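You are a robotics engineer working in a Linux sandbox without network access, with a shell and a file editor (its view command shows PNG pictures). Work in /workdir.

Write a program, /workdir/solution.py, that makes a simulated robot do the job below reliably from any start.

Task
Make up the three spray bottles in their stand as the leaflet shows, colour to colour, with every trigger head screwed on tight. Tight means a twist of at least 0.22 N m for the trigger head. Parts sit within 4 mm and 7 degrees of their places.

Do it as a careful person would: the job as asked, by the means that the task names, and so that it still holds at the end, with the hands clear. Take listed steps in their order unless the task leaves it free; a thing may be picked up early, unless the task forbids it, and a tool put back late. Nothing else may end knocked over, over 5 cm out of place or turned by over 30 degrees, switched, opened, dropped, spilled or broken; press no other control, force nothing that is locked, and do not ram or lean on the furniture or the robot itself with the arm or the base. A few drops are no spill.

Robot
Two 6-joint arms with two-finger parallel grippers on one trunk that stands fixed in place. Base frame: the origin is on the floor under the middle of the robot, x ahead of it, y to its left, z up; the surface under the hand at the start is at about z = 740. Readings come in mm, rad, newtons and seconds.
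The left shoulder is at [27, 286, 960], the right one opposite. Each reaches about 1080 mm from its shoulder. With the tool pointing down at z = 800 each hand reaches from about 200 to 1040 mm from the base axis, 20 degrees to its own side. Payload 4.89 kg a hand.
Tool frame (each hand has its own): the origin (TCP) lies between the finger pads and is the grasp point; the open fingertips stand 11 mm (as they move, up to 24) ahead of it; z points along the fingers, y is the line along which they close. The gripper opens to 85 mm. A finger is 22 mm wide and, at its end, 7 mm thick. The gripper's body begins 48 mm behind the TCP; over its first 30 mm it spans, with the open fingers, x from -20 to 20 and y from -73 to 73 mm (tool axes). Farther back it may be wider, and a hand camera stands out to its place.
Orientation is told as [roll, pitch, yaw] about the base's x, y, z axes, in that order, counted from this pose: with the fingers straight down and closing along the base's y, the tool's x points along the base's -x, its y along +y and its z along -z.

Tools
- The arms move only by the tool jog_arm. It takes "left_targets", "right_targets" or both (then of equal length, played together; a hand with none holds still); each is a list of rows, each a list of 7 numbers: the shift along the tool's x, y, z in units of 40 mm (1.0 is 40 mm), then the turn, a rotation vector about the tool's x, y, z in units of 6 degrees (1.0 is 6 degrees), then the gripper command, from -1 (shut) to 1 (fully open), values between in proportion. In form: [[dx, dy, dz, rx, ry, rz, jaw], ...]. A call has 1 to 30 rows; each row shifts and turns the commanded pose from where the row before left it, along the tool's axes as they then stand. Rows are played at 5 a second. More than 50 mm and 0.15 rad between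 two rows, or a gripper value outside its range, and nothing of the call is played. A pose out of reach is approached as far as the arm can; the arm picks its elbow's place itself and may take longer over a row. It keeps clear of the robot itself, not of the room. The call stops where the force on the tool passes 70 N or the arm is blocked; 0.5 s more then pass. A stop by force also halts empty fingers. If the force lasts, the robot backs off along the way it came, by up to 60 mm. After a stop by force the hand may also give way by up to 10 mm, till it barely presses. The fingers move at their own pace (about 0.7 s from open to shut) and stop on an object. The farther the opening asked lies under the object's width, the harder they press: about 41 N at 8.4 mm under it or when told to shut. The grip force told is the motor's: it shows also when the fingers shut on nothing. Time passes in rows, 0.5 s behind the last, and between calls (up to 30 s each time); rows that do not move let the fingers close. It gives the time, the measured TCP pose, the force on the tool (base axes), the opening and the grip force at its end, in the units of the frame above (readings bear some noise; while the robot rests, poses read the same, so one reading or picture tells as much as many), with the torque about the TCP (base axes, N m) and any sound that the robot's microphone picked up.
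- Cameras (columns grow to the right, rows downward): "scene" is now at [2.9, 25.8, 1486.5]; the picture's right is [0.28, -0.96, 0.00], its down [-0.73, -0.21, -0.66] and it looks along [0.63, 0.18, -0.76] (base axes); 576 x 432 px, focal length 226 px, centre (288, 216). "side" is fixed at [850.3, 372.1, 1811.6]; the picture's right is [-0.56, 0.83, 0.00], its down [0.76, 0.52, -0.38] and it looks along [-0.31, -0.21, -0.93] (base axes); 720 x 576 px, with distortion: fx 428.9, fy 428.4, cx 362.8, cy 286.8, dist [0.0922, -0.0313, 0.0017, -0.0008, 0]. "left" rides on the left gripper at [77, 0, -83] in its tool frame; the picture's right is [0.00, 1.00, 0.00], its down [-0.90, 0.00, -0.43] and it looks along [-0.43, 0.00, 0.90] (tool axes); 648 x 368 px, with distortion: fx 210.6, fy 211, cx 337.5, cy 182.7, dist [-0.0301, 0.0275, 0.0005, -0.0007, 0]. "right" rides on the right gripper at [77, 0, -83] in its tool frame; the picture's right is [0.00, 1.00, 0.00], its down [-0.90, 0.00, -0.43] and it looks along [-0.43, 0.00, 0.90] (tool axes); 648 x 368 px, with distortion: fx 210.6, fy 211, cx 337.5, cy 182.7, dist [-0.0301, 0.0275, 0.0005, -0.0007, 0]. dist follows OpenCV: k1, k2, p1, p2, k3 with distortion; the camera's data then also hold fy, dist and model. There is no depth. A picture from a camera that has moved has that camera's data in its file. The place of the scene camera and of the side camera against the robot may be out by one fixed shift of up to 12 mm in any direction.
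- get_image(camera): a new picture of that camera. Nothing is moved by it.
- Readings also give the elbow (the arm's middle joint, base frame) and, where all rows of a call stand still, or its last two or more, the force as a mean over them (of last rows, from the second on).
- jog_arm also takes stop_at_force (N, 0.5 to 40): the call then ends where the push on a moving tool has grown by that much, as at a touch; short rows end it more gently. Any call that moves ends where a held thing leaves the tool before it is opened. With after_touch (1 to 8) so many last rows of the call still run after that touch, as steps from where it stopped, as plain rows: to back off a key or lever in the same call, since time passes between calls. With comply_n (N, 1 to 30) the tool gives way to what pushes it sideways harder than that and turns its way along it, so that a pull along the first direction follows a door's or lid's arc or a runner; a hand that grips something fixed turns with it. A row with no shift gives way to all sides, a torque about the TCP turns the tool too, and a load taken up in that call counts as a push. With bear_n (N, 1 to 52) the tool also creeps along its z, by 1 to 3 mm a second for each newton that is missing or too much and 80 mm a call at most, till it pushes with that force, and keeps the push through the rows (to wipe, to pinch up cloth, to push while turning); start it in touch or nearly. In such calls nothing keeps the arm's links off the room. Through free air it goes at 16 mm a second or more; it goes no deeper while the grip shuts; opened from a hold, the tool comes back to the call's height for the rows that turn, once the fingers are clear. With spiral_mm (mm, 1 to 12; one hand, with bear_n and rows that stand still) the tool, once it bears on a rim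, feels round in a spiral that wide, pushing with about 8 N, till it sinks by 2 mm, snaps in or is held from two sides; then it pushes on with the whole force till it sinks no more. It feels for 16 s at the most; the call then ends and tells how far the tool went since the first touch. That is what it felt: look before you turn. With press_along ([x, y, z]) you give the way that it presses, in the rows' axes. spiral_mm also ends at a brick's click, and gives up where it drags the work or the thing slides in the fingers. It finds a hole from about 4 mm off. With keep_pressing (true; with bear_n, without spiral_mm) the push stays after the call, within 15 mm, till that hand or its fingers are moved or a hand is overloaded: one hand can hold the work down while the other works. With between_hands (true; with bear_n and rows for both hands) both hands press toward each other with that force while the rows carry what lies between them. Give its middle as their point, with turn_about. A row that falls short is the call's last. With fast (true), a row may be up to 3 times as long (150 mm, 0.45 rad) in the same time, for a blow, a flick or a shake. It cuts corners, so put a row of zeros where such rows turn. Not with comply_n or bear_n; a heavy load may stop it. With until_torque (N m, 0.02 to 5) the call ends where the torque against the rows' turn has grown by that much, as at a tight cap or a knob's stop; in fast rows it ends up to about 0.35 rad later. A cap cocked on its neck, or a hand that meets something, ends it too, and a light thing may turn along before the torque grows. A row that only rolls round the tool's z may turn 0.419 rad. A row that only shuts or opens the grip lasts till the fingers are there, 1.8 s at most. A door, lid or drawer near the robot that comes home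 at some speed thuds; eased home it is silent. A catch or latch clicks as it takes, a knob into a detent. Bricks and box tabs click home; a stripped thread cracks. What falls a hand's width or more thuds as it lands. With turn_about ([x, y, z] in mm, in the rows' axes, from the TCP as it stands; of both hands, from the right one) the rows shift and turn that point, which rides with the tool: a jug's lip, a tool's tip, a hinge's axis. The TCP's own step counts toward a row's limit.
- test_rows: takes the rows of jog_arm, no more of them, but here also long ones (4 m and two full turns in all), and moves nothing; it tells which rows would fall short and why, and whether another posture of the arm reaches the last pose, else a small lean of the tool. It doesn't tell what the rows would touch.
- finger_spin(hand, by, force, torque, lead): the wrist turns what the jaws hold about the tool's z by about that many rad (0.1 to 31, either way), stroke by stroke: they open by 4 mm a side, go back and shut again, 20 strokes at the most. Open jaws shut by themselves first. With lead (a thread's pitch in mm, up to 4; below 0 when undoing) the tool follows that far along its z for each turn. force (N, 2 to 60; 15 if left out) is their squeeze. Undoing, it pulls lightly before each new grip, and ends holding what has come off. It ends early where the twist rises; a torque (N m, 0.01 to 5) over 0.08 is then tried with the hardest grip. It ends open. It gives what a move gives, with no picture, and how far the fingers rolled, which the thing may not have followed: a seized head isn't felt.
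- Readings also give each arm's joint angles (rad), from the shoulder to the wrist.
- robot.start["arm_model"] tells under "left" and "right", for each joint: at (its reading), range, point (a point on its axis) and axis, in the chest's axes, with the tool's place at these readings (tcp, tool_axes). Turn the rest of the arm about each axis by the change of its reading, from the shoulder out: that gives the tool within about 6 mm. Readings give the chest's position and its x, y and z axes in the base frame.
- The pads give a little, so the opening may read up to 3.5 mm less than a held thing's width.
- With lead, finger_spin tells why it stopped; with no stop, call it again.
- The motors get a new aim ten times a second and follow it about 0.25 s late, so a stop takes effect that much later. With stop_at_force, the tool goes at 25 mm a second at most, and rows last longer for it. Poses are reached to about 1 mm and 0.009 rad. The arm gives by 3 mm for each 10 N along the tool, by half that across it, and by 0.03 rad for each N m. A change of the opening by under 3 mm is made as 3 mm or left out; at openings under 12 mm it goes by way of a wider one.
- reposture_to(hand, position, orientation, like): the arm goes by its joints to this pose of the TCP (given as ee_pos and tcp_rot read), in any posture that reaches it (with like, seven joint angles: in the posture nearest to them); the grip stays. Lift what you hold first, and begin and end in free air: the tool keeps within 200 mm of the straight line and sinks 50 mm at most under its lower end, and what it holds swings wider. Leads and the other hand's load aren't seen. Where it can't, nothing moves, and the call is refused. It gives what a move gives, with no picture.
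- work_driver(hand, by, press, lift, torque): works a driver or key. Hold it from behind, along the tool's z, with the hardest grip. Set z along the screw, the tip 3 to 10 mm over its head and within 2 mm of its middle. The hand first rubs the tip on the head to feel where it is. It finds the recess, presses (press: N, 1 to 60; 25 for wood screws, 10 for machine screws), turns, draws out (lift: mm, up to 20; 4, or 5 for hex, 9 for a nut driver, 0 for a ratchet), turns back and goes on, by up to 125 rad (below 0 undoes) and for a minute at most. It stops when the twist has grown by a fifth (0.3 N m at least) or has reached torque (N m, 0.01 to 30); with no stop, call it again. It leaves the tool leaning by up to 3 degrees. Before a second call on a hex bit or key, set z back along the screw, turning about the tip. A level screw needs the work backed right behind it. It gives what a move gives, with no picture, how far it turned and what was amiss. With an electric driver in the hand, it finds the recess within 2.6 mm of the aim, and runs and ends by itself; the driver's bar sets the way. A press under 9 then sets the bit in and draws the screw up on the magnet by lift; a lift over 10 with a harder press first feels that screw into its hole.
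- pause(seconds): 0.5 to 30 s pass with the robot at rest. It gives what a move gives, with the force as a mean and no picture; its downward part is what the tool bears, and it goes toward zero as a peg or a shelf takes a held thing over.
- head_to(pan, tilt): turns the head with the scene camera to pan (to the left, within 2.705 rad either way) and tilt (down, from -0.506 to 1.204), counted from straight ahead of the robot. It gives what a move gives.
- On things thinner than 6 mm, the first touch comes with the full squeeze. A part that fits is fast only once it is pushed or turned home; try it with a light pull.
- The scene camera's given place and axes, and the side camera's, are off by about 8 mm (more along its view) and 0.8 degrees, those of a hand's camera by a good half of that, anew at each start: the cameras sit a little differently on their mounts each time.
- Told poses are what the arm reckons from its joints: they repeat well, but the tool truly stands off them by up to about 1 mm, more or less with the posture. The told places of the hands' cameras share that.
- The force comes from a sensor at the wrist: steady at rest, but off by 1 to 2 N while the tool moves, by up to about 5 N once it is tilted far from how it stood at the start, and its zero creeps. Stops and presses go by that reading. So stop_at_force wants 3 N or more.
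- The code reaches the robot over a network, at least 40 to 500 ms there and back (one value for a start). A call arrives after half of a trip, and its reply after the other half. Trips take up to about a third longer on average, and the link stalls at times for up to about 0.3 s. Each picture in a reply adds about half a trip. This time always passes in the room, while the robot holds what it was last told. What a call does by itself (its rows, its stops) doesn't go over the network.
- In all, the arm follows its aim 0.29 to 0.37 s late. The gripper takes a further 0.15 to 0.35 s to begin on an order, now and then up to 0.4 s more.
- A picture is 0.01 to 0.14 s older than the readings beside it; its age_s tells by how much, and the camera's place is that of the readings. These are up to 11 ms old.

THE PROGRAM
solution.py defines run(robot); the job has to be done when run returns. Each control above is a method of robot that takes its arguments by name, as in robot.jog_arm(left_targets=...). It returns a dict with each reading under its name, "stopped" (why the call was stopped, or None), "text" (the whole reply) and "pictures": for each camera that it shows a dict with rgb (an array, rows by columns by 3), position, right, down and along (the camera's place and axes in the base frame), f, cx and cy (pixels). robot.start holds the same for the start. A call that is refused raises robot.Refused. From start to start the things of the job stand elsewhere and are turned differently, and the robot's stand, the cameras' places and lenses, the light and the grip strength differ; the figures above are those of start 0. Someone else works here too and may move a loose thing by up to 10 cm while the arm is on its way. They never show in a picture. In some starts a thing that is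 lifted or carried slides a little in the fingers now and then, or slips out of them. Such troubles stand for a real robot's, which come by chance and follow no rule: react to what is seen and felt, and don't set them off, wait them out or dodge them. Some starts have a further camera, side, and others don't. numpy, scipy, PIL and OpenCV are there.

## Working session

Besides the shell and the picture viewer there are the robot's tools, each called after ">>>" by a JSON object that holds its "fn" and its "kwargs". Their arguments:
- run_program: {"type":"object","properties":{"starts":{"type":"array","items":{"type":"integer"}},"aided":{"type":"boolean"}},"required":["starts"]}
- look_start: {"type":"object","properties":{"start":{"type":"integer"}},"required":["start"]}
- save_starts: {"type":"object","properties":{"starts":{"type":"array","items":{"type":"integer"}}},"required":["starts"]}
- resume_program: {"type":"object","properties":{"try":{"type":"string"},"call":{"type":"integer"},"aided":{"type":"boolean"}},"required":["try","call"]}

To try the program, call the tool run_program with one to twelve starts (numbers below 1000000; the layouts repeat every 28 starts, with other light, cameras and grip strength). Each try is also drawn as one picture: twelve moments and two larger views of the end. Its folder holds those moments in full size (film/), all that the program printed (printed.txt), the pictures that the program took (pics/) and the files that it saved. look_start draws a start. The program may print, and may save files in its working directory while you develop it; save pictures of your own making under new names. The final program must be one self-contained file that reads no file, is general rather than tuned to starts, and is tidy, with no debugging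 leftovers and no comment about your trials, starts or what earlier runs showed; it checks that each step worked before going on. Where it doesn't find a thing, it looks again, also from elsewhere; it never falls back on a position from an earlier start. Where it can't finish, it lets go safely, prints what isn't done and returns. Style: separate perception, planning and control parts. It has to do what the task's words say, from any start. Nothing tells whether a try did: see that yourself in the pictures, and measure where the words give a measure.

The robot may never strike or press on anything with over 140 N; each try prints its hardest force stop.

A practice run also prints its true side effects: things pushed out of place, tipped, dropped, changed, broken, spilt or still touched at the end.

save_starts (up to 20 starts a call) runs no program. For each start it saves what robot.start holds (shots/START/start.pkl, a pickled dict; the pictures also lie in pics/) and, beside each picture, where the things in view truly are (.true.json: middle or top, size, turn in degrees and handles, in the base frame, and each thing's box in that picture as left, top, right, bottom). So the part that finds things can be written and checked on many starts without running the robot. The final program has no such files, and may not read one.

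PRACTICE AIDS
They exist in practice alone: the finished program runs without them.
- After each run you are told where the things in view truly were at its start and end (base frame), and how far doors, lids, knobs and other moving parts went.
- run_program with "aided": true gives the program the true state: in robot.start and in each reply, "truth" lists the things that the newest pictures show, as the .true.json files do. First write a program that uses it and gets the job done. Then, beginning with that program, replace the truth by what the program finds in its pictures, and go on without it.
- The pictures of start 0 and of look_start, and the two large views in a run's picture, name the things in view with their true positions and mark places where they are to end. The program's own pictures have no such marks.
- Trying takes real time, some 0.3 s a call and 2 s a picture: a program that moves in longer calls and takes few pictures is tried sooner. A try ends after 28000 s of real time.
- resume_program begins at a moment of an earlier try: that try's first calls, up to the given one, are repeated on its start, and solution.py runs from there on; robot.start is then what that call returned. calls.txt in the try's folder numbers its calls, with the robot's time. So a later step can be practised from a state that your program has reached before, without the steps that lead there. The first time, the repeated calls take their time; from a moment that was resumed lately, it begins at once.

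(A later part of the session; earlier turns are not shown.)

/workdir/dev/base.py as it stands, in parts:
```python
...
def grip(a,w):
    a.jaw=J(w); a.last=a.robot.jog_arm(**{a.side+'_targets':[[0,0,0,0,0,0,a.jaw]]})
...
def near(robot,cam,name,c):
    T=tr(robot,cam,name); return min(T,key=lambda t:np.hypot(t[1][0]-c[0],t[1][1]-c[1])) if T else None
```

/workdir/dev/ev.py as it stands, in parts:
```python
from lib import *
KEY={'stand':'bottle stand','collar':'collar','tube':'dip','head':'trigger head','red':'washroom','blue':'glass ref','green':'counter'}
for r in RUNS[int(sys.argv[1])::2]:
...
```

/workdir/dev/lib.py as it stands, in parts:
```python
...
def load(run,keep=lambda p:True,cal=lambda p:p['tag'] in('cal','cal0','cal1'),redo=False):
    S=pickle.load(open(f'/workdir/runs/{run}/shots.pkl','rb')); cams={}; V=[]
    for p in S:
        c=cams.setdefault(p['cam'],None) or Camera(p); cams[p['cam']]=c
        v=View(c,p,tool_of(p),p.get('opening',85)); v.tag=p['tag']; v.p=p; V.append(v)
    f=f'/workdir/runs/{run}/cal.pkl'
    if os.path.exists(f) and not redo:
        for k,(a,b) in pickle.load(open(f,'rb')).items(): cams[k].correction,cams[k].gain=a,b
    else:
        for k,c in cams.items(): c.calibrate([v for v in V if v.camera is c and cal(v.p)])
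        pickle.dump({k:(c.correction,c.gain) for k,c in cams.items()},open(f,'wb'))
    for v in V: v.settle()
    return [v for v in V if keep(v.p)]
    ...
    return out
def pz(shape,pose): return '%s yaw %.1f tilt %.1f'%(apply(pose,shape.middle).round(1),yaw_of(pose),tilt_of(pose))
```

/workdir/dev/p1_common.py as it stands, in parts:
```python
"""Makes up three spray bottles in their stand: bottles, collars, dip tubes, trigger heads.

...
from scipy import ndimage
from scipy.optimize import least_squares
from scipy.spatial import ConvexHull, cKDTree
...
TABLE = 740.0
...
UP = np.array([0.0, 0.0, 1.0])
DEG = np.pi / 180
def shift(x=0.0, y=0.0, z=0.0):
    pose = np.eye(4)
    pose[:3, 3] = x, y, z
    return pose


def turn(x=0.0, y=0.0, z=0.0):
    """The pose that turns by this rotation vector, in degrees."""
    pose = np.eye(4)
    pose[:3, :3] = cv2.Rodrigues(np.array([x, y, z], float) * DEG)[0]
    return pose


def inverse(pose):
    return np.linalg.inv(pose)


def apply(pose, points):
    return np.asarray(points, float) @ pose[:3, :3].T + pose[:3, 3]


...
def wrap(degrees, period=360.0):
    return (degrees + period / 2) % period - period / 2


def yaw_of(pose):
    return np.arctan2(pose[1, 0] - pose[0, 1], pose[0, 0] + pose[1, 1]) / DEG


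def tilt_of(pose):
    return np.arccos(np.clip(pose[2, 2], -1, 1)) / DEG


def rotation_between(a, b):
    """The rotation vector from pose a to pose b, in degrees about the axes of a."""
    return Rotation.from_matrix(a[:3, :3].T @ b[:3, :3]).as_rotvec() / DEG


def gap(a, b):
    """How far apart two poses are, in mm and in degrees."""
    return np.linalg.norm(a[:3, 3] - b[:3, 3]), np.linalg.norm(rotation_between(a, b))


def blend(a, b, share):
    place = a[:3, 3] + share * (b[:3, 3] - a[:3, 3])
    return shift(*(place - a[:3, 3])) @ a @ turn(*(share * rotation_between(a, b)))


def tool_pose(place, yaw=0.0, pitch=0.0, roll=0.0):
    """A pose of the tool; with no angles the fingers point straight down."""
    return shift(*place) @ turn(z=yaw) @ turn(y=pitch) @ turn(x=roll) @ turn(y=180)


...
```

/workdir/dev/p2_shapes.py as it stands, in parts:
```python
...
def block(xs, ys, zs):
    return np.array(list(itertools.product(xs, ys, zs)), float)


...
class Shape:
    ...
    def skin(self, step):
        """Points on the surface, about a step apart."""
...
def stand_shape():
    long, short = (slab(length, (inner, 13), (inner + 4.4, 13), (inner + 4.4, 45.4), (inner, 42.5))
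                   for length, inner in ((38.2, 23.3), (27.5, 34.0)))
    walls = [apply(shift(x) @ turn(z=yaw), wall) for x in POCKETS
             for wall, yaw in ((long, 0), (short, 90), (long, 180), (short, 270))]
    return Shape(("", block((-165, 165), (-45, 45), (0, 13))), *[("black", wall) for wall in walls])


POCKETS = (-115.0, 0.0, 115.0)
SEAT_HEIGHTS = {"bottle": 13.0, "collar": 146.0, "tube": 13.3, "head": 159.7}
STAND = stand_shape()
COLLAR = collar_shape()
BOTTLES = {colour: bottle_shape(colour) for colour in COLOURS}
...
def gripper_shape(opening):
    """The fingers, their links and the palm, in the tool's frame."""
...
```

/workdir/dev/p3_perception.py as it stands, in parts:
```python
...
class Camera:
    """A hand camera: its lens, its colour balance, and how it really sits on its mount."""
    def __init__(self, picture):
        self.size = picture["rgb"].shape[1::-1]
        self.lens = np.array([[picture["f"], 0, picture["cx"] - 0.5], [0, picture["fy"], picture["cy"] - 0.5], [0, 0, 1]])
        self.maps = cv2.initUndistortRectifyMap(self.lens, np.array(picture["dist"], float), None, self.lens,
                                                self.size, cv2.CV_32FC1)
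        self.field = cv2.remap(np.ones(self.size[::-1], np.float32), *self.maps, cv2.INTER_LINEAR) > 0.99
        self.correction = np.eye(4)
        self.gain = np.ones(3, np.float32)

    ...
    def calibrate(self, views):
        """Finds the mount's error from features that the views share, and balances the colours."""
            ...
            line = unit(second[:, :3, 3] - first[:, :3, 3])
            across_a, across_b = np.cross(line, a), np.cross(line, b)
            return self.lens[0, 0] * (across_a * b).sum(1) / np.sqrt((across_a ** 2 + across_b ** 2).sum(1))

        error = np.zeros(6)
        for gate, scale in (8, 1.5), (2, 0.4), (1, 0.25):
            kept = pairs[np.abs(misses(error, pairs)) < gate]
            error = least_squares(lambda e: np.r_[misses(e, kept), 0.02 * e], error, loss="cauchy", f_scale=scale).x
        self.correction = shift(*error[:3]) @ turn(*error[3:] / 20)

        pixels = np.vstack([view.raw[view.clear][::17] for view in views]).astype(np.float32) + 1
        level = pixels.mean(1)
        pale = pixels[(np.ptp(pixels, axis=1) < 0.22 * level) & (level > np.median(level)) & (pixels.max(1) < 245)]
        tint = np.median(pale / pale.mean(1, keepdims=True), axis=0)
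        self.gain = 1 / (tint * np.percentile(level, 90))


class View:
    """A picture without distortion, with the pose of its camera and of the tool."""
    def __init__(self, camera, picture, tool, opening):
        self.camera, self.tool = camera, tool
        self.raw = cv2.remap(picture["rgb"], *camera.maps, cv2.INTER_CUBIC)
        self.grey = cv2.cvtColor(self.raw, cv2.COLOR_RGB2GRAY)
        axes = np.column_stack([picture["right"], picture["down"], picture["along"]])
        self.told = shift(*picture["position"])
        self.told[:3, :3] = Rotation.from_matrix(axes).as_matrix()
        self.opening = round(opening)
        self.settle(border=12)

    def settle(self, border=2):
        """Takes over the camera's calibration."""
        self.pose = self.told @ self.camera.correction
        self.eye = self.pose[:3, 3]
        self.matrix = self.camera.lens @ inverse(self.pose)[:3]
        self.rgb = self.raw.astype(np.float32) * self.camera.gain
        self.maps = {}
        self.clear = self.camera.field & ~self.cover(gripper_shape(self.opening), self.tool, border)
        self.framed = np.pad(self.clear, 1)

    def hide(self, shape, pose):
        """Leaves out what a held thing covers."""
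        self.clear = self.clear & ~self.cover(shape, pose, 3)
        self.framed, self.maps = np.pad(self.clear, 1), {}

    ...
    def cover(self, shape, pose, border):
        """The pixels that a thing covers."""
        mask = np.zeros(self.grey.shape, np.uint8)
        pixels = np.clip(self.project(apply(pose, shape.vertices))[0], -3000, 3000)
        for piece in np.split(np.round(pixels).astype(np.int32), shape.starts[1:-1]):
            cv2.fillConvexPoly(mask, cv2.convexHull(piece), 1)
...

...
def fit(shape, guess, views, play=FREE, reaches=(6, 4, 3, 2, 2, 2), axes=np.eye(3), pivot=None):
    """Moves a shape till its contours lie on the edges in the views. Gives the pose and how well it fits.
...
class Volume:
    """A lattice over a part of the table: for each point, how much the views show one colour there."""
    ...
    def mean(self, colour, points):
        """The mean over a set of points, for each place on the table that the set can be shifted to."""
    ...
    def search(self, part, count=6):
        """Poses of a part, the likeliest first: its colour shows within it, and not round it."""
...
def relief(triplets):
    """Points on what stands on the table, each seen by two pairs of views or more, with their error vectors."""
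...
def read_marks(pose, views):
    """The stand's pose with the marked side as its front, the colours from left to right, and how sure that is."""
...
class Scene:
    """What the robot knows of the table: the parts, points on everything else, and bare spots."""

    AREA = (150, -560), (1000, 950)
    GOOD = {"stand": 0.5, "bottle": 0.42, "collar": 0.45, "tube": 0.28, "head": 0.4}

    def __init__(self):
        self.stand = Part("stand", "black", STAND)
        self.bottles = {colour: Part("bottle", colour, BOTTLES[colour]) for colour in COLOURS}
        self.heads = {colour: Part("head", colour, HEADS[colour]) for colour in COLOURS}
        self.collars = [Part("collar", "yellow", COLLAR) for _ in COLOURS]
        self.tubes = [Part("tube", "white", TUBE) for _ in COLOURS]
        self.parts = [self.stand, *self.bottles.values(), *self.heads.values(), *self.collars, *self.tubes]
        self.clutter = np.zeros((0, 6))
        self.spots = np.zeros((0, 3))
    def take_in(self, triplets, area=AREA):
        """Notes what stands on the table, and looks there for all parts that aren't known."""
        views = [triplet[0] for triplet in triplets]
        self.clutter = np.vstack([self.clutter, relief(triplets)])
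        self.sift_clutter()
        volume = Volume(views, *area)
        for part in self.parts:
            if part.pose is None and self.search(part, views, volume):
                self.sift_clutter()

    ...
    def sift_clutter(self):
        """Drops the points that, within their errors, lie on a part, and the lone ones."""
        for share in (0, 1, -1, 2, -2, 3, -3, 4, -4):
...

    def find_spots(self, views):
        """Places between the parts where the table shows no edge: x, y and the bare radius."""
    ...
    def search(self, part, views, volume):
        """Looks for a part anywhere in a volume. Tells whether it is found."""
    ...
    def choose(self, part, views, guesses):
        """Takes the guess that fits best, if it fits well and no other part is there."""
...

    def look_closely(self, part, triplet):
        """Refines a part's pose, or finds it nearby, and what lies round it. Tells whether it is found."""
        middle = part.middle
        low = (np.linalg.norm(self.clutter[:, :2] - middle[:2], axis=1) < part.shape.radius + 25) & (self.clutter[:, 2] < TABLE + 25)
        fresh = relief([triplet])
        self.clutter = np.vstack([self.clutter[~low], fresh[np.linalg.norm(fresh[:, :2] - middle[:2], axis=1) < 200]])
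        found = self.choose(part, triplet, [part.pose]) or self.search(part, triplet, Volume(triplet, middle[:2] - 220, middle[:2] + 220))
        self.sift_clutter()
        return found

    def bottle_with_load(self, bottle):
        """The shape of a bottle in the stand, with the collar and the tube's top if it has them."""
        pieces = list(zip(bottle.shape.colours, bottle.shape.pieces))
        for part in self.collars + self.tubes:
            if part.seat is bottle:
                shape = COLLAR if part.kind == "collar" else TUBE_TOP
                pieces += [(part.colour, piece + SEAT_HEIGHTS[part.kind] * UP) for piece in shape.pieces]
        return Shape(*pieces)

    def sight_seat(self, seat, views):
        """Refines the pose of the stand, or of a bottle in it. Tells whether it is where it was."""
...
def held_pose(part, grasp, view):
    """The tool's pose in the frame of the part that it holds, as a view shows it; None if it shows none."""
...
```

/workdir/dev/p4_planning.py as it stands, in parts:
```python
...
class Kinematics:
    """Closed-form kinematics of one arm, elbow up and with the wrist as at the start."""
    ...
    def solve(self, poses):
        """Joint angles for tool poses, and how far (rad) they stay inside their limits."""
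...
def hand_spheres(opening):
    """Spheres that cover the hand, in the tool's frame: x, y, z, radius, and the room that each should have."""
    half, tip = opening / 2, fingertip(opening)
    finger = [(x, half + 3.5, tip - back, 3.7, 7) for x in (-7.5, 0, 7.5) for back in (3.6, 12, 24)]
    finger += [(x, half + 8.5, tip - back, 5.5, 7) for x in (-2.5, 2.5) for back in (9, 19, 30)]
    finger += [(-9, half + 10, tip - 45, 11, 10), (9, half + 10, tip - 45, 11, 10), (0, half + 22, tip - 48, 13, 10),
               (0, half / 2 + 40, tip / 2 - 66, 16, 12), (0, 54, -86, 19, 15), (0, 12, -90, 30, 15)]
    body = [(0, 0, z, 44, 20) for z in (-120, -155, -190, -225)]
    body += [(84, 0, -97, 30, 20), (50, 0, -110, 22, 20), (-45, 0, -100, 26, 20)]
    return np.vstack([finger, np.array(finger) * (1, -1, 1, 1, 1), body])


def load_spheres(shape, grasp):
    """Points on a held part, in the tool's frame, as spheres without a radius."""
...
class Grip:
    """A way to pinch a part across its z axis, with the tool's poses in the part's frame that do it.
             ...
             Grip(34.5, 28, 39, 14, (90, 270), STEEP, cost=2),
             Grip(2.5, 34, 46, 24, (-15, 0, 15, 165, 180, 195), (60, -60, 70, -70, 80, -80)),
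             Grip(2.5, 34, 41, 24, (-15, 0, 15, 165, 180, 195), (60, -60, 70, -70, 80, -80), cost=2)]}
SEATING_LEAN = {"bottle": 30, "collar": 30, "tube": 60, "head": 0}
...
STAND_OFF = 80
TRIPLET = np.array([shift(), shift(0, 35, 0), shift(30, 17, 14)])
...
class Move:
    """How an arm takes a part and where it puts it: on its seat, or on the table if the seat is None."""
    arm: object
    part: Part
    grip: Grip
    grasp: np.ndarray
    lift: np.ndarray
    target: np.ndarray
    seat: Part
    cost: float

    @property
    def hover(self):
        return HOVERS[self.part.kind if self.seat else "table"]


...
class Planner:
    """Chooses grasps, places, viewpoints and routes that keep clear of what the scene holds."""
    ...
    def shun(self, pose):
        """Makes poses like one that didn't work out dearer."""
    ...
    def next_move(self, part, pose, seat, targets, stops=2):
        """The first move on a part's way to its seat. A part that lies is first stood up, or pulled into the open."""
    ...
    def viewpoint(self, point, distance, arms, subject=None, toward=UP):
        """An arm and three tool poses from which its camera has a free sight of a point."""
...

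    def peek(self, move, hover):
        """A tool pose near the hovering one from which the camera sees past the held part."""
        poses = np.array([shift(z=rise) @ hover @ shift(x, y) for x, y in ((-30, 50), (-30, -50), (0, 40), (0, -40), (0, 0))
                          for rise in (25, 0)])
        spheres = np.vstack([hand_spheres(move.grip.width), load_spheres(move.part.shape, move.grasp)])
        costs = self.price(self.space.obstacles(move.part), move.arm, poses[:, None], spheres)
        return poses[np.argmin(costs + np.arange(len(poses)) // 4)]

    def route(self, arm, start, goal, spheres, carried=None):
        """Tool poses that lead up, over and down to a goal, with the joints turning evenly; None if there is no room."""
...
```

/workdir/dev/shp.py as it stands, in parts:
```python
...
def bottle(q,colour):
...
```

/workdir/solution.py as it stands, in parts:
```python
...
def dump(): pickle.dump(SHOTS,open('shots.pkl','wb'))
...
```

```bash
cd /workdir/dev; cat > t.py <<'E'
from lib import *
shape=HEADS['red']; sk=shape.skin(1.0); tree=cKDTree(sk)
for op in (46,41):
  for L in (55,60,65,70,80):
    o=[]
    for az in (-15,-8,0,8,15):
        G=Grip(2.5,34,op,24,(az,),(L,)).poses[0]; sp=hand_spheres(op)
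        d=np.array([tree.query(apply(G@shift(z=-b),sp[:,:3]))[0]-sp[:,3] for b in range(0,60,3)]); b,k=np.unravel_index(d.argmin(),d.shape)
        q=sk[tree.query(apply(G@shift(z=-3*b),sp[k,:3]))[1]]; o.append('%d: %.1f s%d b%d %s'%(az,d.min(),k,3*b,q.round().astype(int)))
    print(op,L,' | '.join(o))
E
python t.py
```

```text
46 55 -15: -9.2 s37 b0 [ 14 -38  47] | -8: -4.9 s37 b0 [ 14 -36  46] | 0: -0.1 s37 b0 [ 14 -33  45] | 8: -2.4 s16 b0 [14 31 48] | 15: -3.9 s16 b0 [12 33 48]
46 60 -15: -5.6 s37 b0 [ 14 -38  47] | -8: -1.8 s37 b0 [ 14 -36  46] | 0: 2.0 s33 b9 [  6 -38  27] | 8: 0.5 s16 b0 [14 30 47] | 15: -1.1 s16 b0 [12 32 47]
46 65 -15: -2.0 s37 b0 [ 14 -38  47] | -8: 0.5 s34 b3 [  6 -38  27] | 0: 2.5 s33 b9 [  6 -39  26] | 8: 3.4 s16 b0 [14 29 45] | 15: 1.9 s16 b0 [12 31 45]
46 70 -15: -0.9 s33 b18 [  6 -38  26] | -8: 1.1 s34 b3 [  6 -39  26] | 0: 3.2 s33 b9 [  6 -39  26] | 8: 4.5 s33 b3 [  6 -39  26] | 15: 4.7 s16 b0 [12 30 43]
46 80 -15: 1.3 s34 b6 [  6 -40  25] | -8: 3.1 s33 b12 [  6 -39  25] | 0: 4.7 s33 b6 [  6 -39  25] | 8: 5.3 s24 b3 [  2 -17  15] | 15: 5.4 s0 b3 [-5 17  7]
41 55 -15: -9.2 s37 b0 [ 14 -35  46] | -8: -5.2 s37 b0 [ 14 -33  45] | 0: -0.7 s37 b0 [ 14 -30  45] | 8: -3.9 s16 b0 [14 30 48] | 15: -5.7 s16 b0 [12 32 47]
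41 60 -15: -5.7 s37 b0 [ 14 -35  46] | -8: -2.2 s37 b0 [ 14 -33  45] | 0: 2.0 s37 b0 [ 14 -30  45] | 8: -1.0 s16 b0 [14 29 46] | 15: -2.7 s16 b0 [12 31 46]
41 65 -15: -2.1 s37 b0 [ 14 -35  46] | -8: 1.1 s37 b0 [ 14 -33  45] | 0: 2.9 s3 b3 [-2 17 16] | 8: 1.9 s16 b0 [14 28 44] | 15: 0.2 s16 b0 [12 30 43]
41 70 -15: 1.4 s33 b18 [  6 -38  27] | -8: 2.8 s21 b3 [ -2 -17   8] | 0: 2.9 s24 b3 [ -2 -17  15] | 8: 2.8 s3 b6 [-2 17 17] | 15: 2.9 s21 b3 [  5 -17   8]
41 80 -15: 2.8 s21 b3 [ -5 -17   7] | -8: 2.8 s24 b6 [ -2 -17  15] | 0: 2.9 s3 b3 [-2 17 15] | 8: 2.8 s21 b3 [  2 -17   7] | 15: 2.8 s0 b3 [-5 17  7]
```

```bash
cd /workdir/dev; python - <<'E'
s=open('p4_planning.py').read()
s=s.replace("Grip(2.5, 34, 46, 24, (-15, 0, 15, 165, 180, 195), (60, -60, 70, -70, 80, -80)),","Grip(2.5, 34, 45, 24, (0, 180), (62, -62, 73, -73, 85, -85)),")
s=s.replace("Grip(2.5, 34, 41, 24, (-15, 0, 15, 165, 180, 195), (60, -60, 70, -70, 80, -80), cost=2)]}","Grip(2.5, 34, 41, 24, (0, 180), (62, -62, 73, -73, 85, -85), cost=2),\n             Grip(2.5, 34, 42, 24, (-15, 15, 165, 195), (75, -75, 85, -85), cost=2)]}")
s=s.replace("body += [(84, 0, -97, 30, 20), (50, 0, -110, 22, 20), (-45, 0, -100, 26, 20)]","body += [(84, 0, -97, 30, 20), (50, 0, -110, 22, 20)] + [(-42, y, z, 16, 12) for y in (-8, 8) for z in (-92, -110)]")
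s=s.replace('''    def peek(self, move, hover):''','''    def twist_room(self, arm, axis, sense):
        """How many degrees the hand can still turn about an upright axis; a sense of -1 is clockwise from above."""
        angles = np.arange(5, 181, 5)
        poses = np.array([axis @ turn(z=sense * angle) @ inverse(axis) @ arm.pose for angle in angles])
        return 5 * np.argmin(np.r_[arm.kinematics.solve(poses)[1] > 0, False])

    def peek(self, move, hover):''')
open('p4_planning.py','w').write(s)

s=open('p3_perception.py').read()
s=s.replace('''        self.correction = np.eye(4)
        self.gain''','''        self.mount = None
        self.correction = np.eye(4)
        self.gain''')
s=s.replace('''        self.correction = shift(*error[:3]) @ turn(*error[3:] / 20)

''','''        self.correction = shift(*error[:3]) @ turn(*error[3:] / 20)
        self.mount = np.mean([inverse(view.tool) @ view.told for view in views], axis=0)

''')
s=s.replace('''        self.pose = self.told @ self.camera.correction
''','''        if self.camera.mount is not None:
            self.tool = self.told @ inverse(self.camera.mount)
        self.pose = self.told @ self.camera.correction
''')
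s=s.replace("        self.opening = round(opening)\n        self.settle(border=12)","        self.opening = round(opening)\n        self.settle()")
s=s.replace("    def settle(self, border=2):","    def settle(self):").replace('''        self.clear = self.camera.field & ~self.cover(gripper_shape(self.opening), self.tool, border)
''','''        border = 12 if self.camera.mount is None else 2
        self.clear = self.camera.field & ~self.cover(gripper_shape(self.opening), self.tool, border)
''')
s=s.replace('''        views = [triplet[0] for triplet in triplets]
''','''        views = [triplet[0] for triplet in triplets] if len(triplets) > 1 else triplets[0]
''')
old=s[s.index("    def look_closely(self, part, triplet):"):s.index("    def bottle_with_load(self, bottle):")]
new='''    def look_closely(self, part, triplet):
        """Refines a part's pose, or finds it nearby, and notes what lies round it. Tells whether it is found."""
        middle = part.middle[:2]
        low = (np.linalg.norm(self.clutter[:, :2] - middle, axis=1) < part.shape.radius + 25) & (self.clutter[:, 2] < TABLE + 25)
        fresh = relief([triplet])
        self.clutter = np.vstack([self.clutter[~low], fresh[np.linalg.norm(fresh[:, :2] - middle, axis=1) < 200]])
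        found = self.choose(part, triplet, [part.pose]) or self.search(part, triplet, Volume(triplet, middle - 220, middle + 220))
        self.sift_clutter()
        return found

    def still_there(self, part, view, earlier):
        """Whether a new view shows a part where the earlier ones did; if so, its pose is refined."""
        pose, mark = fit(part.shape, part.pose, [view], (1.5, 1.5, 0.7, 0.5, 0.5, 2), (8, 6, 4, 3, 2, 2))
        if mark < self.FAIR[part.kind] or np.linalg.norm(apply(pose, part.shape.middle) - part.middle) > 3:
            return False
        return self.choose(part, [*earlier, view], [part.pose]) or True

'''
s=s.replace(old,new)
s=s.replace('''"tube": 0.28, "head": 0.4}
''','''"tube": 0.28, "head": 0.4}
    FAIR = {"stand": 0.3, "bottle": 0.25, "collar": 0.25, "tube": 0.15, "head": 0.22}
''')
open('p3_perception.py','w').write(s)
s=open('lib.py').read()
s=s.replace("cams[k].correction,cams[k].gain=a,b","cams[k].correction,cams[k].gain=a,b; cams[k].mount=np.mean([inverse(v.tool)@v.told for v in V if v.camera is cams[k]],axis=0)")
open('lib.py','w').write(s)
E
cat > p5_control.py <<'E'


# ======================================================================================
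# Control
# ======================================================================================

class Trouble(Exception):
    """A step didn't work out."""


class Arm:
    """One arm with its gripper and camera: it follows poses, and keeps its latest readings."""

    def __init__(self, robot, side):
        self.robot, self.side = robot, side
        self.kinematics = Kinematics(robot.start["arm_model"][side], np.array(robot.start["chest position"]))
        self.camera = Camera(robot.start["pictures"][side])
        self.asked = 85.0
        self.note(robot.start)

    def note(self, reply):
        place, angles, self.opening, self.force, self.torque = (
            np.array(reply[f"{self.side}_{name}"], float) for name in ("ee_pos", "tcp_rot", "opening", "ft_force", "ft_torque"))
        self.pose = tool_pose(place, *angles[::-1] / DEG)
        self.stopped = reply.get("stopped")

    def view(self):
        picture = self.robot.get_image(camera=self.side)["pictures"][self.side]
        view = View(self.camera, picture, self.pose, float(self.opening))
        self.pose = view.tool
        return view

    def rows(self, poses):
        """The rows that lead from the present pose through these."""
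        return [[*map(float, np.r_[(inverse(a) @ b)[:3, 3] / 40, rotation_between(a, b) / 6]), min(self.asked / 42.5 - 1, 1.0)]
                for a, b in zip([self.pose, *poses], poses)]

    def jog(self, poses, **options):
        self.note(self.robot.jog_arm(**{f"{self.side}_targets": self.rows(poses)}, **options))

    def can_follow(self, path):
        """Whether the robot finds this path in reach and clear of itself."""
        poses = [path[k] for k in np.unique(np.linspace(0, len(path) - 1, 30).round().astype(int))]
        try:
            return "fall short" not in self.robot.test_rows(**{f"{self.side}_targets": self.rows(poses)})["text"]
        except self.robot.Refused:
            return True

    def follow(self, path, **options):
        """Goes through these poses on straight lines. Tells whether it has arrived."""
        poses = []
        for a, b in zip([self.pose, *path], path):
            count = int(max(np.divide(gap(a, b), (46, 8)))) + 1
            poses += [blend(a, b, (k + 1) / count) for k in range(count)]
        for first in range(0, len(poses), 30):
            batch = poses[first:first + 30]
            self.jog(batch, **options)
            if self.stopped or not self.is_at(batch[-1], 5, 2):
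                return False
        return True

    def is_at(self, pose, millimetres, degrees):
        return all(np.less(gap(self.pose, pose), (millimetres, degrees)))

    def feel_to(self, goal, force=6.0):
        """Goes straight to a goal, gently at first and at last, till it touches something. Gives the way left."""
        start, length = self.pose, max(gap(self.pose, goal)[0], 0.1)
        stations = np.r_[np.arange(6, min(22, length - 10), 2.5), np.arange(max(length - 9, 1), length, 1.5), length]
        self.follow([blend(start, goal, station / length) for station in stations], stop_at_force=force)
        return gap(self.pose, goal)[0]

    def feel_round(self):
        """Presses down on a rim and searches for the hole in a small spiral."""
        down = [float(value) for value in -self.pose[2, :3]]
        self.jog([self.pose] * 3, bear_n=6, spiral_mm=4, press_along=down)

    def rise(self, height):
        return self.follow([shift(z=height) @ self.pose])

    def set_opening(self, width):
        if width != self.asked:
            self.asked = width
            self.jog([self.pose])

    def holds(self, grip):
        return self.opening > grip.squeeze + 2.5 and abs(self.opening - grip.width) < 5

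    def twist(self, axis, angle, step, **options):
        """Turns the hand about an upright axis, rising or sinking with the thread. Gives the angle turned."""
        start = self.pose
        angles = np.linspace(0, angle, int(np.ceil(abs(angle) / step)) + 1)[1:]
        self.jog([axis @ shift(z=THREAD_PITCH * a / 360) @ turn(z=a) @ inverse(axis) @ start for a in angles], **options)
        return angle / 2 + wrap(yaw_of(self.pose @ inverse(start)) - angle / 2)
E
python - <<'E'
s=open('/workdir/dev/p2_shapes.py').read()
s=s.replace('STAND = stand_shape()\n','THREAD_PITCH = 3.0\nSTAND = stand_shape()\n'); open('/workdir/dev/p2_shapes.py','w').write(s)
E
cat > p6_job.py <<'E'


# ======================================================================================
# The job
# ======================================================================================

PARKING = {"left": tool_pose((380, 760, 1150)), "right": tool_pose((380, -700, 1150))}
SURVEY = {
    "right": [(470, -330, 1080, 0, 15, 0), (580, -200, 1090, -80, 10, 0), (720, -300, 1070, 0, 5, -10),
              (720, -60, 1070, 20, 0, 0), (560, -120, 1090, 80, 10, 0), (460, -30, 1080, 10, 15, 10),
              (540, -330, 1080, 80, 0, -10)],
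    "left": [(470, 720, 1080, 10, 15, 0), (580, 660, 1090, 80, 10, 0), (700, 720, 1080, 0, 5, 10),
             (600, 560, 1080, -80, 10, 10), (740, 470, 1070, 15, 0, 0), (700, 200, 1070, 0, 5, -10),
             (560, 260, 1090, -80, 10, 0), (470, 150, 1080, 0, 15, 0), (540, 380, 1080, 80, 5, -10),
             (470, 440, 1070, 0, 15, 0)]}
THREAD_ANGLE = 733.0
TIGHTENING_TORQUE = 0.33
POCKET_PLAY = 5.0


class Job:
    """The steps of the leaflet, each checked and, where it went wrong, taken again."""

    def __init__(self, robot):
        self.arms = {side: Arm(robot, side) for side in PARKING}
        self.scene = Scene()
        self.planner = Planner(self.scene, list(self.arms.values()))
        self.working = None
        self.held = None
        self.pockets = {}
        self.tight = []
        self.thread_angle = THREAD_ANGLE

    def do(self):
        scene = self.scene
        self.survey()
        self.read_stand()
        bottles = list(scene.bottles.values())
        for parts in (bottles, scene.collars, scene.tubes, list(scene.heads.values())):
            self.fit_all(parts)
        self.use(None)

    # ---- getting about

    def use(self, arm):
        """Makes way for this arm: the other one goes to its parking place."""
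        if self.working not in (None, arm):
            self.travel(self.working, PARKING[self.working.side])
        self.working = arm

    def travel(self, arm, goal, onward=()):
        """Takes a hand, and what it holds, to a pose; only if it could also go on along the onward poses."""
        self.use(arm)
        spheres = hand_spheres(round(float(arm.opening)))
        if self.held:
            spheres = np.vstack([spheres, load_spheres(self.held.part.shape, self.held.grasp)])
        path = self.planner.route(arm, arm.pose, goal, spheres, self.held and self.held.part)
        if path is None or not arm.can_follow([*path, *onward]):
            self.planner.shun(goal)
            raise Trouble("no way there")
        if not arm.follow(path):
            self.check_hold()
            self.planner.shun(goal)
            arm.rise(25)
            raise Trouble("stopped on the way")

    # ---- looking

    def survey(self):
        """Takes pictures of the whole table with both hands' cameras, from above all that stands on it."""
        for arm in self.arms.values():
            arm.rise(max(1110 - arm.pose[2, 3], 1))
        triplets = []
        for side, stations in SURVEY.items():
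            arm, taken = self.arms[side], []
            other, = set(self.arms.values()) - {arm}
            other.follow([PARKING[other.side]])
            for station in stations:
                taken.append(self.pictures(arm, tool_pose(station[:3], *station[3:]) @ TRIPLET))
            arm.camera.calibrate([view for triplet in taken for view in triplet[:2]])
            for view in itertools.chain(*taken):
                view.settle()
            triplets += taken
            self.working = arm
        self.scene.take_in(triplets)
        self.scene.find_spots([triplet[0] for triplet in triplets])

    @staticmethod
    def pictures(arm, poses):
        views = []
        for pose in poses:
            if not arm.is_at(pose, 1.5, 0.5):
                arm.follow([pose])
            views.append(arm.view())
        return views

    def look(self, point, distance, arms=None, subject=None, toward=UP):
        """Three pictures of a point, from places next to each other."""
        for _ in range(6):
            found = self.planner.viewpoint(point, distance, arms or self.planner.arms, subject, toward)
            if found is None:
                break
            arm, poses = found
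            try:
                self.travel(arm, poses[0], poses[1:])
            except Trouble:
                continue
            arm.set_opening(85)
            return self.pictures(arm, poses)
        raise Trouble("no place to look from")

    def find(self, part, near):
        """Looks for a part that isn't where it was: first near a place, then over the rest of the table."""
        part.pose = part.seat = None
        places = sorted(block((330, 560, 790), range(-380, 800, 230), (TABLE,)), key=lambda place: np.linalg.norm(place - near))
        sights = [(np.r_[near[:2], TABLE], side) for side in ((0, 0, 1), (-1, 1, 2), (-1, -1, 2))] + [(place, UP) for place in places]
        for place, toward in sights:
            try:
                triplet = self.look(place, 340, toward=np.array(toward))
            except Trouble:
                continue
            self.scene.take_in([triplet], (place[:2] - 300, place[:2] + 300))
            if part.pose is not None:
                return
        raise LookupError(f"the {part.name} is nowhere to be seen")

    def read_stand(self):
        """Looks at the stand's long sides till its front and the colour of each pocket are plain."""
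        stand, views = self.scene.stand, []
        if stand.pose is None:
            self.find(stand, np.array([550, 150, TABLE]))
        for x, side in itertools.product((0, -90, 90), (-1, 1)):
            toward = stand.pose[:3, :3] @ (0, side, 1)
            try:
                triplet = self.look(apply(stand.pose, (x, 28 * side, 30)), 280, subject=stand, toward=toward)
            except Trouble:
                continue
            views += triplet
            self.scene.choose(stand, views, [stand.pose])
            front, colours, sureness = read_marks(stand.pose, views)
            if sureness > 3:
                break
        stand.pose, self.pockets = front, dict(zip(colours, POCKETS))

    # ---- fitting parts

    def seats(self, part):
        """What a part can still go on."""
        if part.kind == "bottle":
            return [self.scene.stand]
        taken = [other.seat for other in self.scene.parts if other.kind == part.kind]
        return [bottle for bottle in self.scene.bottles.values()
                if bottle not in taken and (part.kind != "head" or bottle.colour == part.colour)]

    def targets(self, part, seat):
        """The poses in which a part is right on its seat."""
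        x = self.pockets[part.colour] if part.kind == "bottle" else 0
        if part.kind == "head":
            yaws = [yaw_of(inverse(seat.pose) @ self.scene.stand.pose) + self.thread_angle]
        else:
            yaws = range(0, 360, 180 if part.kind == "bottle" else 30)
        return np.array([seat.pose @ shift(x, 0, SEAT_HEIGHTS[part.kind]) @ turn(z=yaw) for yaw in yaws])

    def plan(self, part, seat):
        return self.planner.next_move(part, part.pose, seat, self.targets(part, seat))

    def choose_work(self, parts):
        """The part to fit next and its seat, such that the other parts get seats that suit them too."""
        pairs = [(part, seat) for part in parts for seat in self.seats(part)]
        if parts[0].kind in ("bottle", "head"):
            return min(pairs, key=lambda pair: tilt_of(pair[0].pose) // 30)
        moves = [self.plan(*pair) for pair in pairs]
        costs = np.reshape([move.cost + 3 * (move.arm is not self.working) if move else 1e3 for move in moves], (len(parts), -1))
        rows, columns = linear_sum_assignment(costs)
        first = np.argmin(costs[rows, columns])
        return pairs[rows[first] * costs.shape[1] + columns[first]]

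    def fit_all(self, parts):
        """Puts each of three parts of a kind on its seat."""
        part = None
        for _ in range(30):
            left = [part for part in parts if part.seat is None]
            if not left:
                return
            for lost in left:
                if lost.pose is None:
                    self.find(lost, np.array([500, 150, TABLE]))
            if part not in left:
                part, seat = self.choose_work(left)
            try:
                self.advance(part, seat)
            except Trouble as trouble:
                print(f"{part.name}: {trouble}; trying again")
                self.recover()
                part = None
        raise LookupError(f"the {parts[0].kind}s could not all be fitted")

    def advance(self, part, seat):
        """Looks at a part closely, and moves it to its seat or a step toward it."""
        move = self.plan(part, seat)
        point = (part.pose @ move.grasp)[:3, 3] if move else part.middle
        for _ in range(2):
            views = self.look(point, 200, move and [move.arm], part)
            before = part.middle
            if not self.scene.look_closely(part, views):
                self.find(part, before)
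            point = part.middle
            if np.linalg.norm(point - before) < 25:
                break
        move = self.plan(part, seat)
        if move is None:
            self.planner.shun(views[0].tool)
            raise Trouble("no room to take it")
        self.pick(move, views)
        self.put(move)
        if move.seat and part.kind == "head":
            self.screw_tight(move)
        self.release(move)

    def pick(self, move, views):
        """Takes a part, after making sure on the way down that it hasn't been moved, and lifts it clear."""
        arm, part = move.arm, move.part
        grasping = part.pose @ move.grasp
        self.travel(arm, grasping @ shift(z=-STAND_OFF), [grasping, shift(*move.lift[-1]) @ grasping])
        arm.set_opening(move.grip.opening)
        try:
            for back in (32, 0):
                view = arm.view()
                if not self.scene.still_there(part, view, views):
                    raise Trouble("it isn't where it was")
                views, grasping = [*views, view], part.pose @ move.grasp
                arm.follow([grasping @ shift(z=(inverse(grasping) @ arm.pose)[2, 3])])
                if arm.feel_to(grasping @ shift(z=-back), 5) > 4:
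                    self.planner.shun(grasping)
                    raise Trouble("the hand met something")
            if arm.stopped:
                arm.follow([arm.pose @ shift(z=-1.5)])
            if not self.scene.still_there(part, arm.view(), views):
                raise Trouble("it isn't between the fingers")
            arm.set_opening(move.grip.squeeze)
            if not arm.holds(move.grip):
                self.planner.shun(grasping)
                raise Trouble("the grip failed")
        except Trouble:
            arm.set_opening(move.grip.opening)
            arm.follow([grasping @ shift(z=-STAND_OFF)])
            raise
        self.held = move
        move.origin, start = part.pose, arm.pose
        lifted = arm.follow([shift(*step) @ start for step in move.lift], stop_at_force=20)
        self.check_hold()
        if not lifted:
            self.planner.shun(grasping)
            raise Trouble("it is caught on something")

    def check_hold(self):
        move = self.held
        if move and not move.arm.holds(move.grip):
            self.held = None
            move.arm.set_opening(move.grip.opening)
            move.arm.rise(30)
            self.find(move.part, move.arm.pose[:3, 3])
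            raise Trouble("it slipped out of the fingers")

    def aim(self, move):
        """Brings the held part over its target, going by what the camera shows of both."""
        arm, part, seat = move.arm, move.part, move.seat
        hover = shift(z=move.hover) @ move.target @ move.grasp
        self.travel(arm, self.planner.peek(move, hover) if seat else hover, [hover, move.target @ move.grasp])
        views = self.pictures(arm, [arm.pose, hover] if seat else [hover])
        self.check_hold()
        grasp = held_pose(part, move.grasp, views[-1])
        if grasp is not None:
            move.grasp = grasp
        if seat:
            for view in views:
                view.hide(part.shape, view.tool @ inverse(move.grasp))
            on_seat = inverse(seat.pose) @ move.target
            if not self.scene.sight_seat(seat, views):
                raise Trouble("its seat isn't where it was")
            move.target = seat.pose @ on_seat
        if not arm.follow([shift(z=move.hover) @ move.target @ move.grasp], stop_at_force=10):
            raise Trouble("it can't be brought over its place")

    def put(self, move):
        """Lowers the held part till it rests on its target."""
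        arm = move.arm
        for attempt in range(3):
            self.aim(move)
            goal = shift(z=-3) @ move.target @ move.grasp
            slack = 6 if move.seat else 14
            if arm.feel_to(goal) > slack and move.seat and arm.holds(move.grip):
                arm.feel_round()
                arm.feel_to(shift(z=goal[2, 3] - arm.pose[2, 3]) @ arm.pose)
            if arm.pose[2, 3] - goal[2, 3] < slack:
                move.part.pose = arm.pose @ inverse(move.grasp)
                return
            self.check_hold()
            arm.rise(goal[2, 3] + 3 + move.hover - arm.pose[2, 3])
        raise Trouble("it doesn't go in")

    def release(self, move):
        """Lets go, draws the hand back and checks that the part has stayed."""
        arm, part = move.arm, move.part
        arm.set_opening(move.grip.opening)
        self.held = None
        arm.follow([arm.pose @ shift(z=-STAND_OFF)])
        if move.seat and not self.scene.still_there(part, arm.view(), []):
            print("UNSURE after release", part.name)
        part.seat = move.seat

    def recover(self):
        """Puts a part that is still in the hand back where it came from."""
        move = self.held
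        if move:
            move.target, move.seat = move.origin, None
            self.put(move)
            self.release(move)

    # ---- screwing

    def regrip(self, move, axis, sense):
        """Lets go of a head on its neck, turns the hand back by half a turn and takes the head again."""
        arm = move.arm
        grasping = axis @ turn(z=-180 * sense) @ inverse(axis) @ arm.pose
        arm.set_opening(move.grip.opening)
        above = shift(z=48) @ arm.pose
        arm.follow([above, axis @ turn(z=-90 * sense) @ inverse(axis) @ above, shift(z=48) @ grasping])
        if arm.feel_to(grasping) > 3:
            raise Trouble("the hand met something")
        arm.set_opening(move.grip.squeeze)
        move.grasp = turn(z=-180 * sense) @ move.grasp

    def screw_tight(self, move):
        """Turns a head down its thread, slowly at the end, till it takes the tightening torque."""
        arm, head = move.arm, move.part
        axis = shift(*head.pose[:3, 3])
        turned, running, rest = 0.0, True, arm.torque[2]
        while turned < 2 * THREAD_ANGLE:
            room = self.planner.twist_room(arm, axis, -1)
            if room < 20:
                self.regrip(move, axis, -1)
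            elif running:
                turned -= arm.twist(axis, -min(room, self.thread_angle - 30 - turned), 6, bear_n=6, until_torque=0.12)
                running = not arm.stopped and turned < self.thread_angle - 35
            else:
                missing = TIGHTENING_TORQUE - max(arm.torque[2] - rest, 0)
                if missing < 0.03:
                    break
                turned -= arm.twist(axis, -min(room, 45), 1.5, until_torque=missing)
                if arm.stopped:
                    break
        off = yaw_of(inverse(self.scene.stand.pose) @ arm.pose @ inverse(move.grasp))
        print("SCREW turned", turned, "off", off, "sunk", head.pose[2, 3] - (arm.pose @ inverse(move.grasp))[2, 3])
        arm.twist(axis, float(np.clip(-off, 0.1, 2 * POCKET_PLAY)), 1.5, until_torque=0.1)
        head.pose = arm.pose @ inverse(move.grasp)
        self.tight.append(head)


def run(robot):
    job = Job(robot)
    try:
        job.do()
    except (LookupError, Trouble) as problem:
        print("Not done:", problem)
E
sed -i 's/^from scipy.optimize import least_squares/from scipy.optimize import least_squares, linear_sum_assignment/' p1_common.py
python - <<'E'
s=open('/workdir/dev/p4_planning.py').read()
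s=s.replace("    seat: Part\n    cost: float\n","    seat: Part\n    cost: float\n    origin: np.ndarray = None\n"); open('/workdir/dev/p4_planning.py','w').write(s)
E
cat /workdir/runs/009_start0/pics/175_right.json | cut -c1-600; python -c "
import pickle; d=pickle.load(open('/workdir/shots/0/start.pkl','rb')); print(d.keys()); print({k:type(v) for k,v in d['pictures']['left'].items()})"
```

```text
{"position": [563.7, 45.3, 1053.3], "right": [-0.8675, 0.4973, 0.0], "down": [0.4489, 0.7832, 0.4302], "along": [0.2139, 0.3732, -0.9027], "f": 210.6, "cx": 337.5, "cy": 182.7, "fy": 211.0, "dist": [-0.0301, 0.0275, 0.0005, -0.0007, 0], "model": "radial", "age_s": 0.025}
dict_keys(['stopped', 'text', 't', 'left_ee_pos', 'left_tcp_rot', 'left_ft_force', 'left_ft_torque', 'left_opening', 'left_grasp_force', 'left_joint angles', 'left_elbow', 'right_ee_pos', 'right_tcp_rot', 'right_ft_force', 'right_ft_torque', 'right_opening', 'right_grasp_force', 'right_joint angles', 'right_elbow', 'chest position', 'chest axes', 'head pan, tilt', 'pictures', 'arm_model'])
{'position': <class 'numpy.ndarray'>, 'right': <class 'numpy.ndarray'>, 'down': <class 'numpy.ndarray'>, 'along': <class 'numpy.ndarray'>, 'f': <class 'float'>, 'cx': <class 'float'>, 'cy': <class 'float'>, 'fy': <class 'float'>, 'dist': <class 'numpy.ndarray'>, 'model': <class 'str'>, 'age_s': <class 'float'>, 'rgb': <class 'numpy.ndarray'>}
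```

```bash
cd /workdir/dev; cat > wrap.py <<'E'


# ---- development wrapper (not part of the final program)
import pickle, time, traceback, builtins, os, glob
np.set_printoptions(suppress=True, linewidth=200, precision=2)
_KEY = {'stand': 'bottle stand', 'collar': 'warning collar', 'tube': 'dip tube', 'head': 'trigger head', 'red': 'washroom refill bottle', 'blue': 'glass refill bottle', 'green': 'counter refill bottle'}
class _D: lines = []; log = []; truth = []; t = 0; echo = False; n = 0
def dbg(*a):
    s = '%d %.0f ' % (_D.n, _D.t) + ' '.join(str(x) for x in a); _D.lines.append(s)
    if _D.echo: builtins.print(s)
def print(*a): dbg('!!', *a); builtins.print(_D.n, *a)
class Rec:
    def __init__(s, robot):
        s.robot, s.start, s.Refused = robot, robot.start, robot.Refused
        _D.log.append(('start', {}, robot.start))
    def __getattr__(s, name):
        def call(**kw):
            try: r = getattr(s.robot, name)(**kw)
            except s.Refused as e:
                _D.log.append((name, kw, str(e))); dbg('REFUSED', name, e); raise
            q = dict(r); q['pictures'] = {k: {a: b for a, b in p.items() if a != 'rgb'} for k, p in (r.get('pictures') or {}).items()}
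            _D.log.append((name, kw, q)); _D.t = r.get('t', _D.t); _D.n += 1
            if name == 'get_image': _D.truth = r.get('truth') or []
            if name == 'test_rows' and 'fall short' in r['text']: dbg('test_rows', r['text'][:220].replace('\n', ' '))
            if name == 'jog_arm':
                side = 'left' if 'left_targets' in kw else 'right'; o = {k: v for k, v in kw.items() if 'targets' not in k and k != 'press_along'}
                if r['stopped'] or r.get('heard') or 'until_torque' in o or 'spiral_mm' in o:
                    dbg('  jog', side[0], len(kw[side + '_targets']), o, r[side + '_ee_pos'], 'yaw %.1f' % np.degrees(r[side + '_tcp_rot'][2]), 'F', r[side + '_ft_force'], 'Tz', r[side + '_ft_torque'][2], 'o', r[side + '_opening'], (r['stopped'] or '')[:110], r.get('heard') or '')
            return r
        return call
def _err(part, pose):
    T = [t for t in _D.truth if t['name'] == _KEY.get(part.kind, _KEY.get(part.colour))]
    if pose is None: return 'None'
    m = apply(pose, part.shape.middle); s = '%s y%.0f t%.0f' % (m.round(1), yaw_of(pose), tilt_of(pose))
    if T:
        t = min(T, key=lambda t: np.linalg.norm(m - t['centre'])); s += ' err %s (y%.0f t%.0f)' % ((m - t['centre']).round(1), t['yaw'], t['tilt'])
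    return s
def _hook(cls, name, after=None, before=None):
    f = getattr(cls, name)
    def g(*a, **k):
        if before: before(*a, **k)
        r = f(*a, **k)
        if after: after(r, *a, **k)
        return r
    setattr(cls, name, g)
_fit = fit; _marks = []
def fit(*a, **k):
    r = _fit(*a, **k); _marks.append(r[1]); return r
_clear = lambda *a, **k: _marks.clear()
_mk = lambda: ' '.join('%.2f' % m for m in (_marks if len(_marks) < 5 else [_marks[0], max(_marks)])) + (' (%d fits)' % len(_marks) if len(_marks) > 4 else '')
_hook(Scene, 'look_closely', lambda r, s, p, t: dbg('close', p.name, r, _mk(), _err(p, p.pose)), _clear)
_hook(Scene, 'still_there', lambda r, s, p, v, e: dbg(' still', r, _mk(), _err(p, p.pose)), _clear)
_hook(Scene, 'sight_seat', lambda r, s, p, v: dbg(' seat', p.name, r, _mk(), _err(p, p.pose)), _clear)
_hook(Scene, 'take_in', lambda r, s, *a: dbg('take_in', 'missing', [p.name for p in s.parts if p.pose is None], len(s.clutter)))
_hook(Job, 'read_stand', lambda r, s: dbg('stand', s.pockets, _err(s.scene.stand, s.scene.stand.pose)))
_hook(Job, 'pick', None, lambda s, m, v: dbg('PICK', m.part.name, m.arm.side, 'g%d L%.0f cost %.1f' % (GRIPS[m.part.kind].index(m.grip), 180 - tilt_of(m.grasp), m.cost), '->', m.seat.name if m.seat else m.target[:2, 3].round(), 'SLIDE' * (len(m.lift) > 1)))
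_hook(Job, 'put', lambda r, s, m: dbg(' put', 'o %.1f' % m.arm.opening, 'rel target', (m.part.pose[:3, 3] - m.target[:3, 3]).round(1)))
_hook(Job, 'find', None, lambda s, p, n: dbg('FIND', p.name, n.round()))
_held, _rm = held_pose, read_marks
def held_pose(part, grasp, view, *a):
    _marks.clear(); r = _held(part, grasp, view, *a)
    dbg(' held', _mk(), None if r is None else ('d', (grasp @ inverse(r))[:3, 3].round(1), rotation_between(grasp, r).round(1), _err(part, view.tool @ inverse(r)))); return r
def read_marks(*a):
    r = _rm(*a); dbg('marks', r[1], '%.1f' % r[2]); return r
_run = run
def run(robot):
    t = time.time()
    try: _run(Rec(robot))
    except Exception: print(traceback.format_exc()[-1500:])
    finally:
        builtins.print('calls', _D.n, 'robot s', round(_D.t), 'real s', round(time.time() - t))
        if not _D.echo:
            open('dbg.txt', 'w').write('\n'.join(_D.lines) + '\n'); pickle.dump(_D.log, open('log.pkl', 'wb'))
E
cat > build.sh <<'E'
#!/bin/sh
# ./build.sh -> clean solution ; ./build.sh dev -> with recording wrapper
cd /workdir/dev; cat p[0-9]_*.py > ../solution.py; [ "$1" = dev ] && cat wrap.py >> ../solution.py
python -m py_compile ../solution.py && wc -l ../solution.py; rm -rf ../__pycache__
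E
chmod +x build.sh; ./build.sh dev
```

```text
1683 ../solution.py
```

>>> {"fn": "run_program", "kwargs": {"starts": [0], "aided": true}}

```text
start 0: the program ran to its end; ended at 2329 s after 1434 calls; force stops 0; side effects: none; picture: runs/013_start0/film.png
truly, at the start (base frame, mm): bottle stand middle [604.0, 227.0, 763.0], turned -91.0 degrees; washroom refill bottle middle [535.0, 555.0, 834.0], turned -90.0 degrees; warning collar middle [428.0, 620.0, 751.0], turned 154.0 degrees; dip tube middle [475.0, -194.0, 835.0], turned -90.0 degrees; glass refill bottle middle [796.0, 571.0, 826.0], turned 160.0 degrees; warning collar middle [369.0, 234.0, 745.0], turned -174.0 degrees; dip tube middle [571.0, -194.0, 835.0], turned -90.0 degrees; counter refill bottle middle [446.0, 251.0, 826.0], turned 86.0 degrees; warning collar middle [355.0, 353.0, 745.0], turned 157.0 degrees; dip tube middle [666.0, -195.0, 835.0], turned -90.0 degrees; trigger head middle [646.0, -136.0, 765.0], turned -99.0 degrees; trigger head middle [439.0, 121.0, 757.0], turned 55.0 degrees; trigger head middle [541.0, -97.0, 782.0], turned 125.0 degrees; cistern block box middle [660.0, -285.0, 781.0], turned -86.0 degrees; spray leaflet middle [849.0, 214.0, 873.0], turned -92.0 degrees; cistern block box middle [750.0, -280.0, 781.0], turned -96.0 degrees
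truly, at the end (base frame, mm): bottle stand middle [604.0, 227.0, 763.0], turned -91.0 degrees; washroom refill bottle middle [606.0, 342.0, 839.0], turned -94.0 degrees; warning collar middle [603.0, 226.0, 910.0], turned 97.0 degrees; dip tube middle [475.0, -194.0, 835.0], turned -90.0 degrees; glass refill bottle middle [604.0, 227.0, 839.0], turned 93.0 degrees; warning collar middle [606.0, 341.0, 899.0], turned -171.0 degrees; dip tube middle [571.0, -194.0, 835.0], turned -90.0 degrees; counter refill bottle middle [602.0, 112.0, 839.0], turned 87.0 degrees; warning collar middle [603.0, 226.0, 899.0], turned 110.0 degrees; dip tube middle [666.0, -195.0, 835.0], turned -90.0 degrees; trigger head middle [646.0, -136.0, 765.0], turned -99.0 degrees; trigger head middle [439.0, 121.0, 757.0], turned 55.0 degrees; trigger head middle [541.0, -97.0, 782.0], turned 125.0 degrees; bathroom cleaner ticket middle [586.0, 918.0, 771.0], turned -90.0 degrees; floor cleaner ticket middle [634.0, 918.0, 771.0], turned -90.0 degrees; small bathroom cleaner bottle middle [716.0, 928.0, 829.0], turned 96.0 degrees
truly, parts that move: yellow display tray left front ear turns from 90 (shut) to 0 (open) degrees: 0 at the start, 0 to 0 on the way, 0 at the end; yellow display tray left inner wall turns from 90 (shut) to 0 (open) degrees: 0 at the start, 0 to 0 on the way, 0 at the end; yellow display tray right front ear turns from 90 (shut) to 0 (open) degrees: 0 at the start, 0 to 0 on the way, 0 at the end
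341 collar: it slipped out of the fingers; trying again
390 collar: it doesn't go in; trying again
447 collar: it doesn't go in; trying again
505 collar: it doesn't go in; trying again
635 collar: it slipped out of the fingers; trying again
704 collar: no room to take it; trying again
742 collar: no room to take it; trying again
778 collar: no room to take it; trying again
801 collar: no room to take it; trying again
830 collar: no room to take it; trying again
881 collar: no room to take it; trying again
925 collar: no room to take it; trying again
964 collar: no room to take it; trying again
979 collar: no room to take it; trying again
993 collar: no room to take it; trying again
1031 collar: no room to take it; trying again
1047 collar: no room to take it; trying again
1055 collar: no room to take it; trying again
1108 collar: no room to take it; trying again
1151 collar: no room to take it; trying again
1203 collar: no room to take it; trying again
1232 collar: no room to take it; trying again
1261 collar: no room to take it; trying again
1290 collar: no room to take it; trying again
1313 collar: no room to take it; trying again
1364 collar: no room to take it; trying again
1396 collar: no room to take it; trying again
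1419 collar: no room to take it; trying again
1434 collar: no room to take it; trying again
1434 Not done: the collars could not all be fitted
calls 1434 robot s 2329 real s 2649
```

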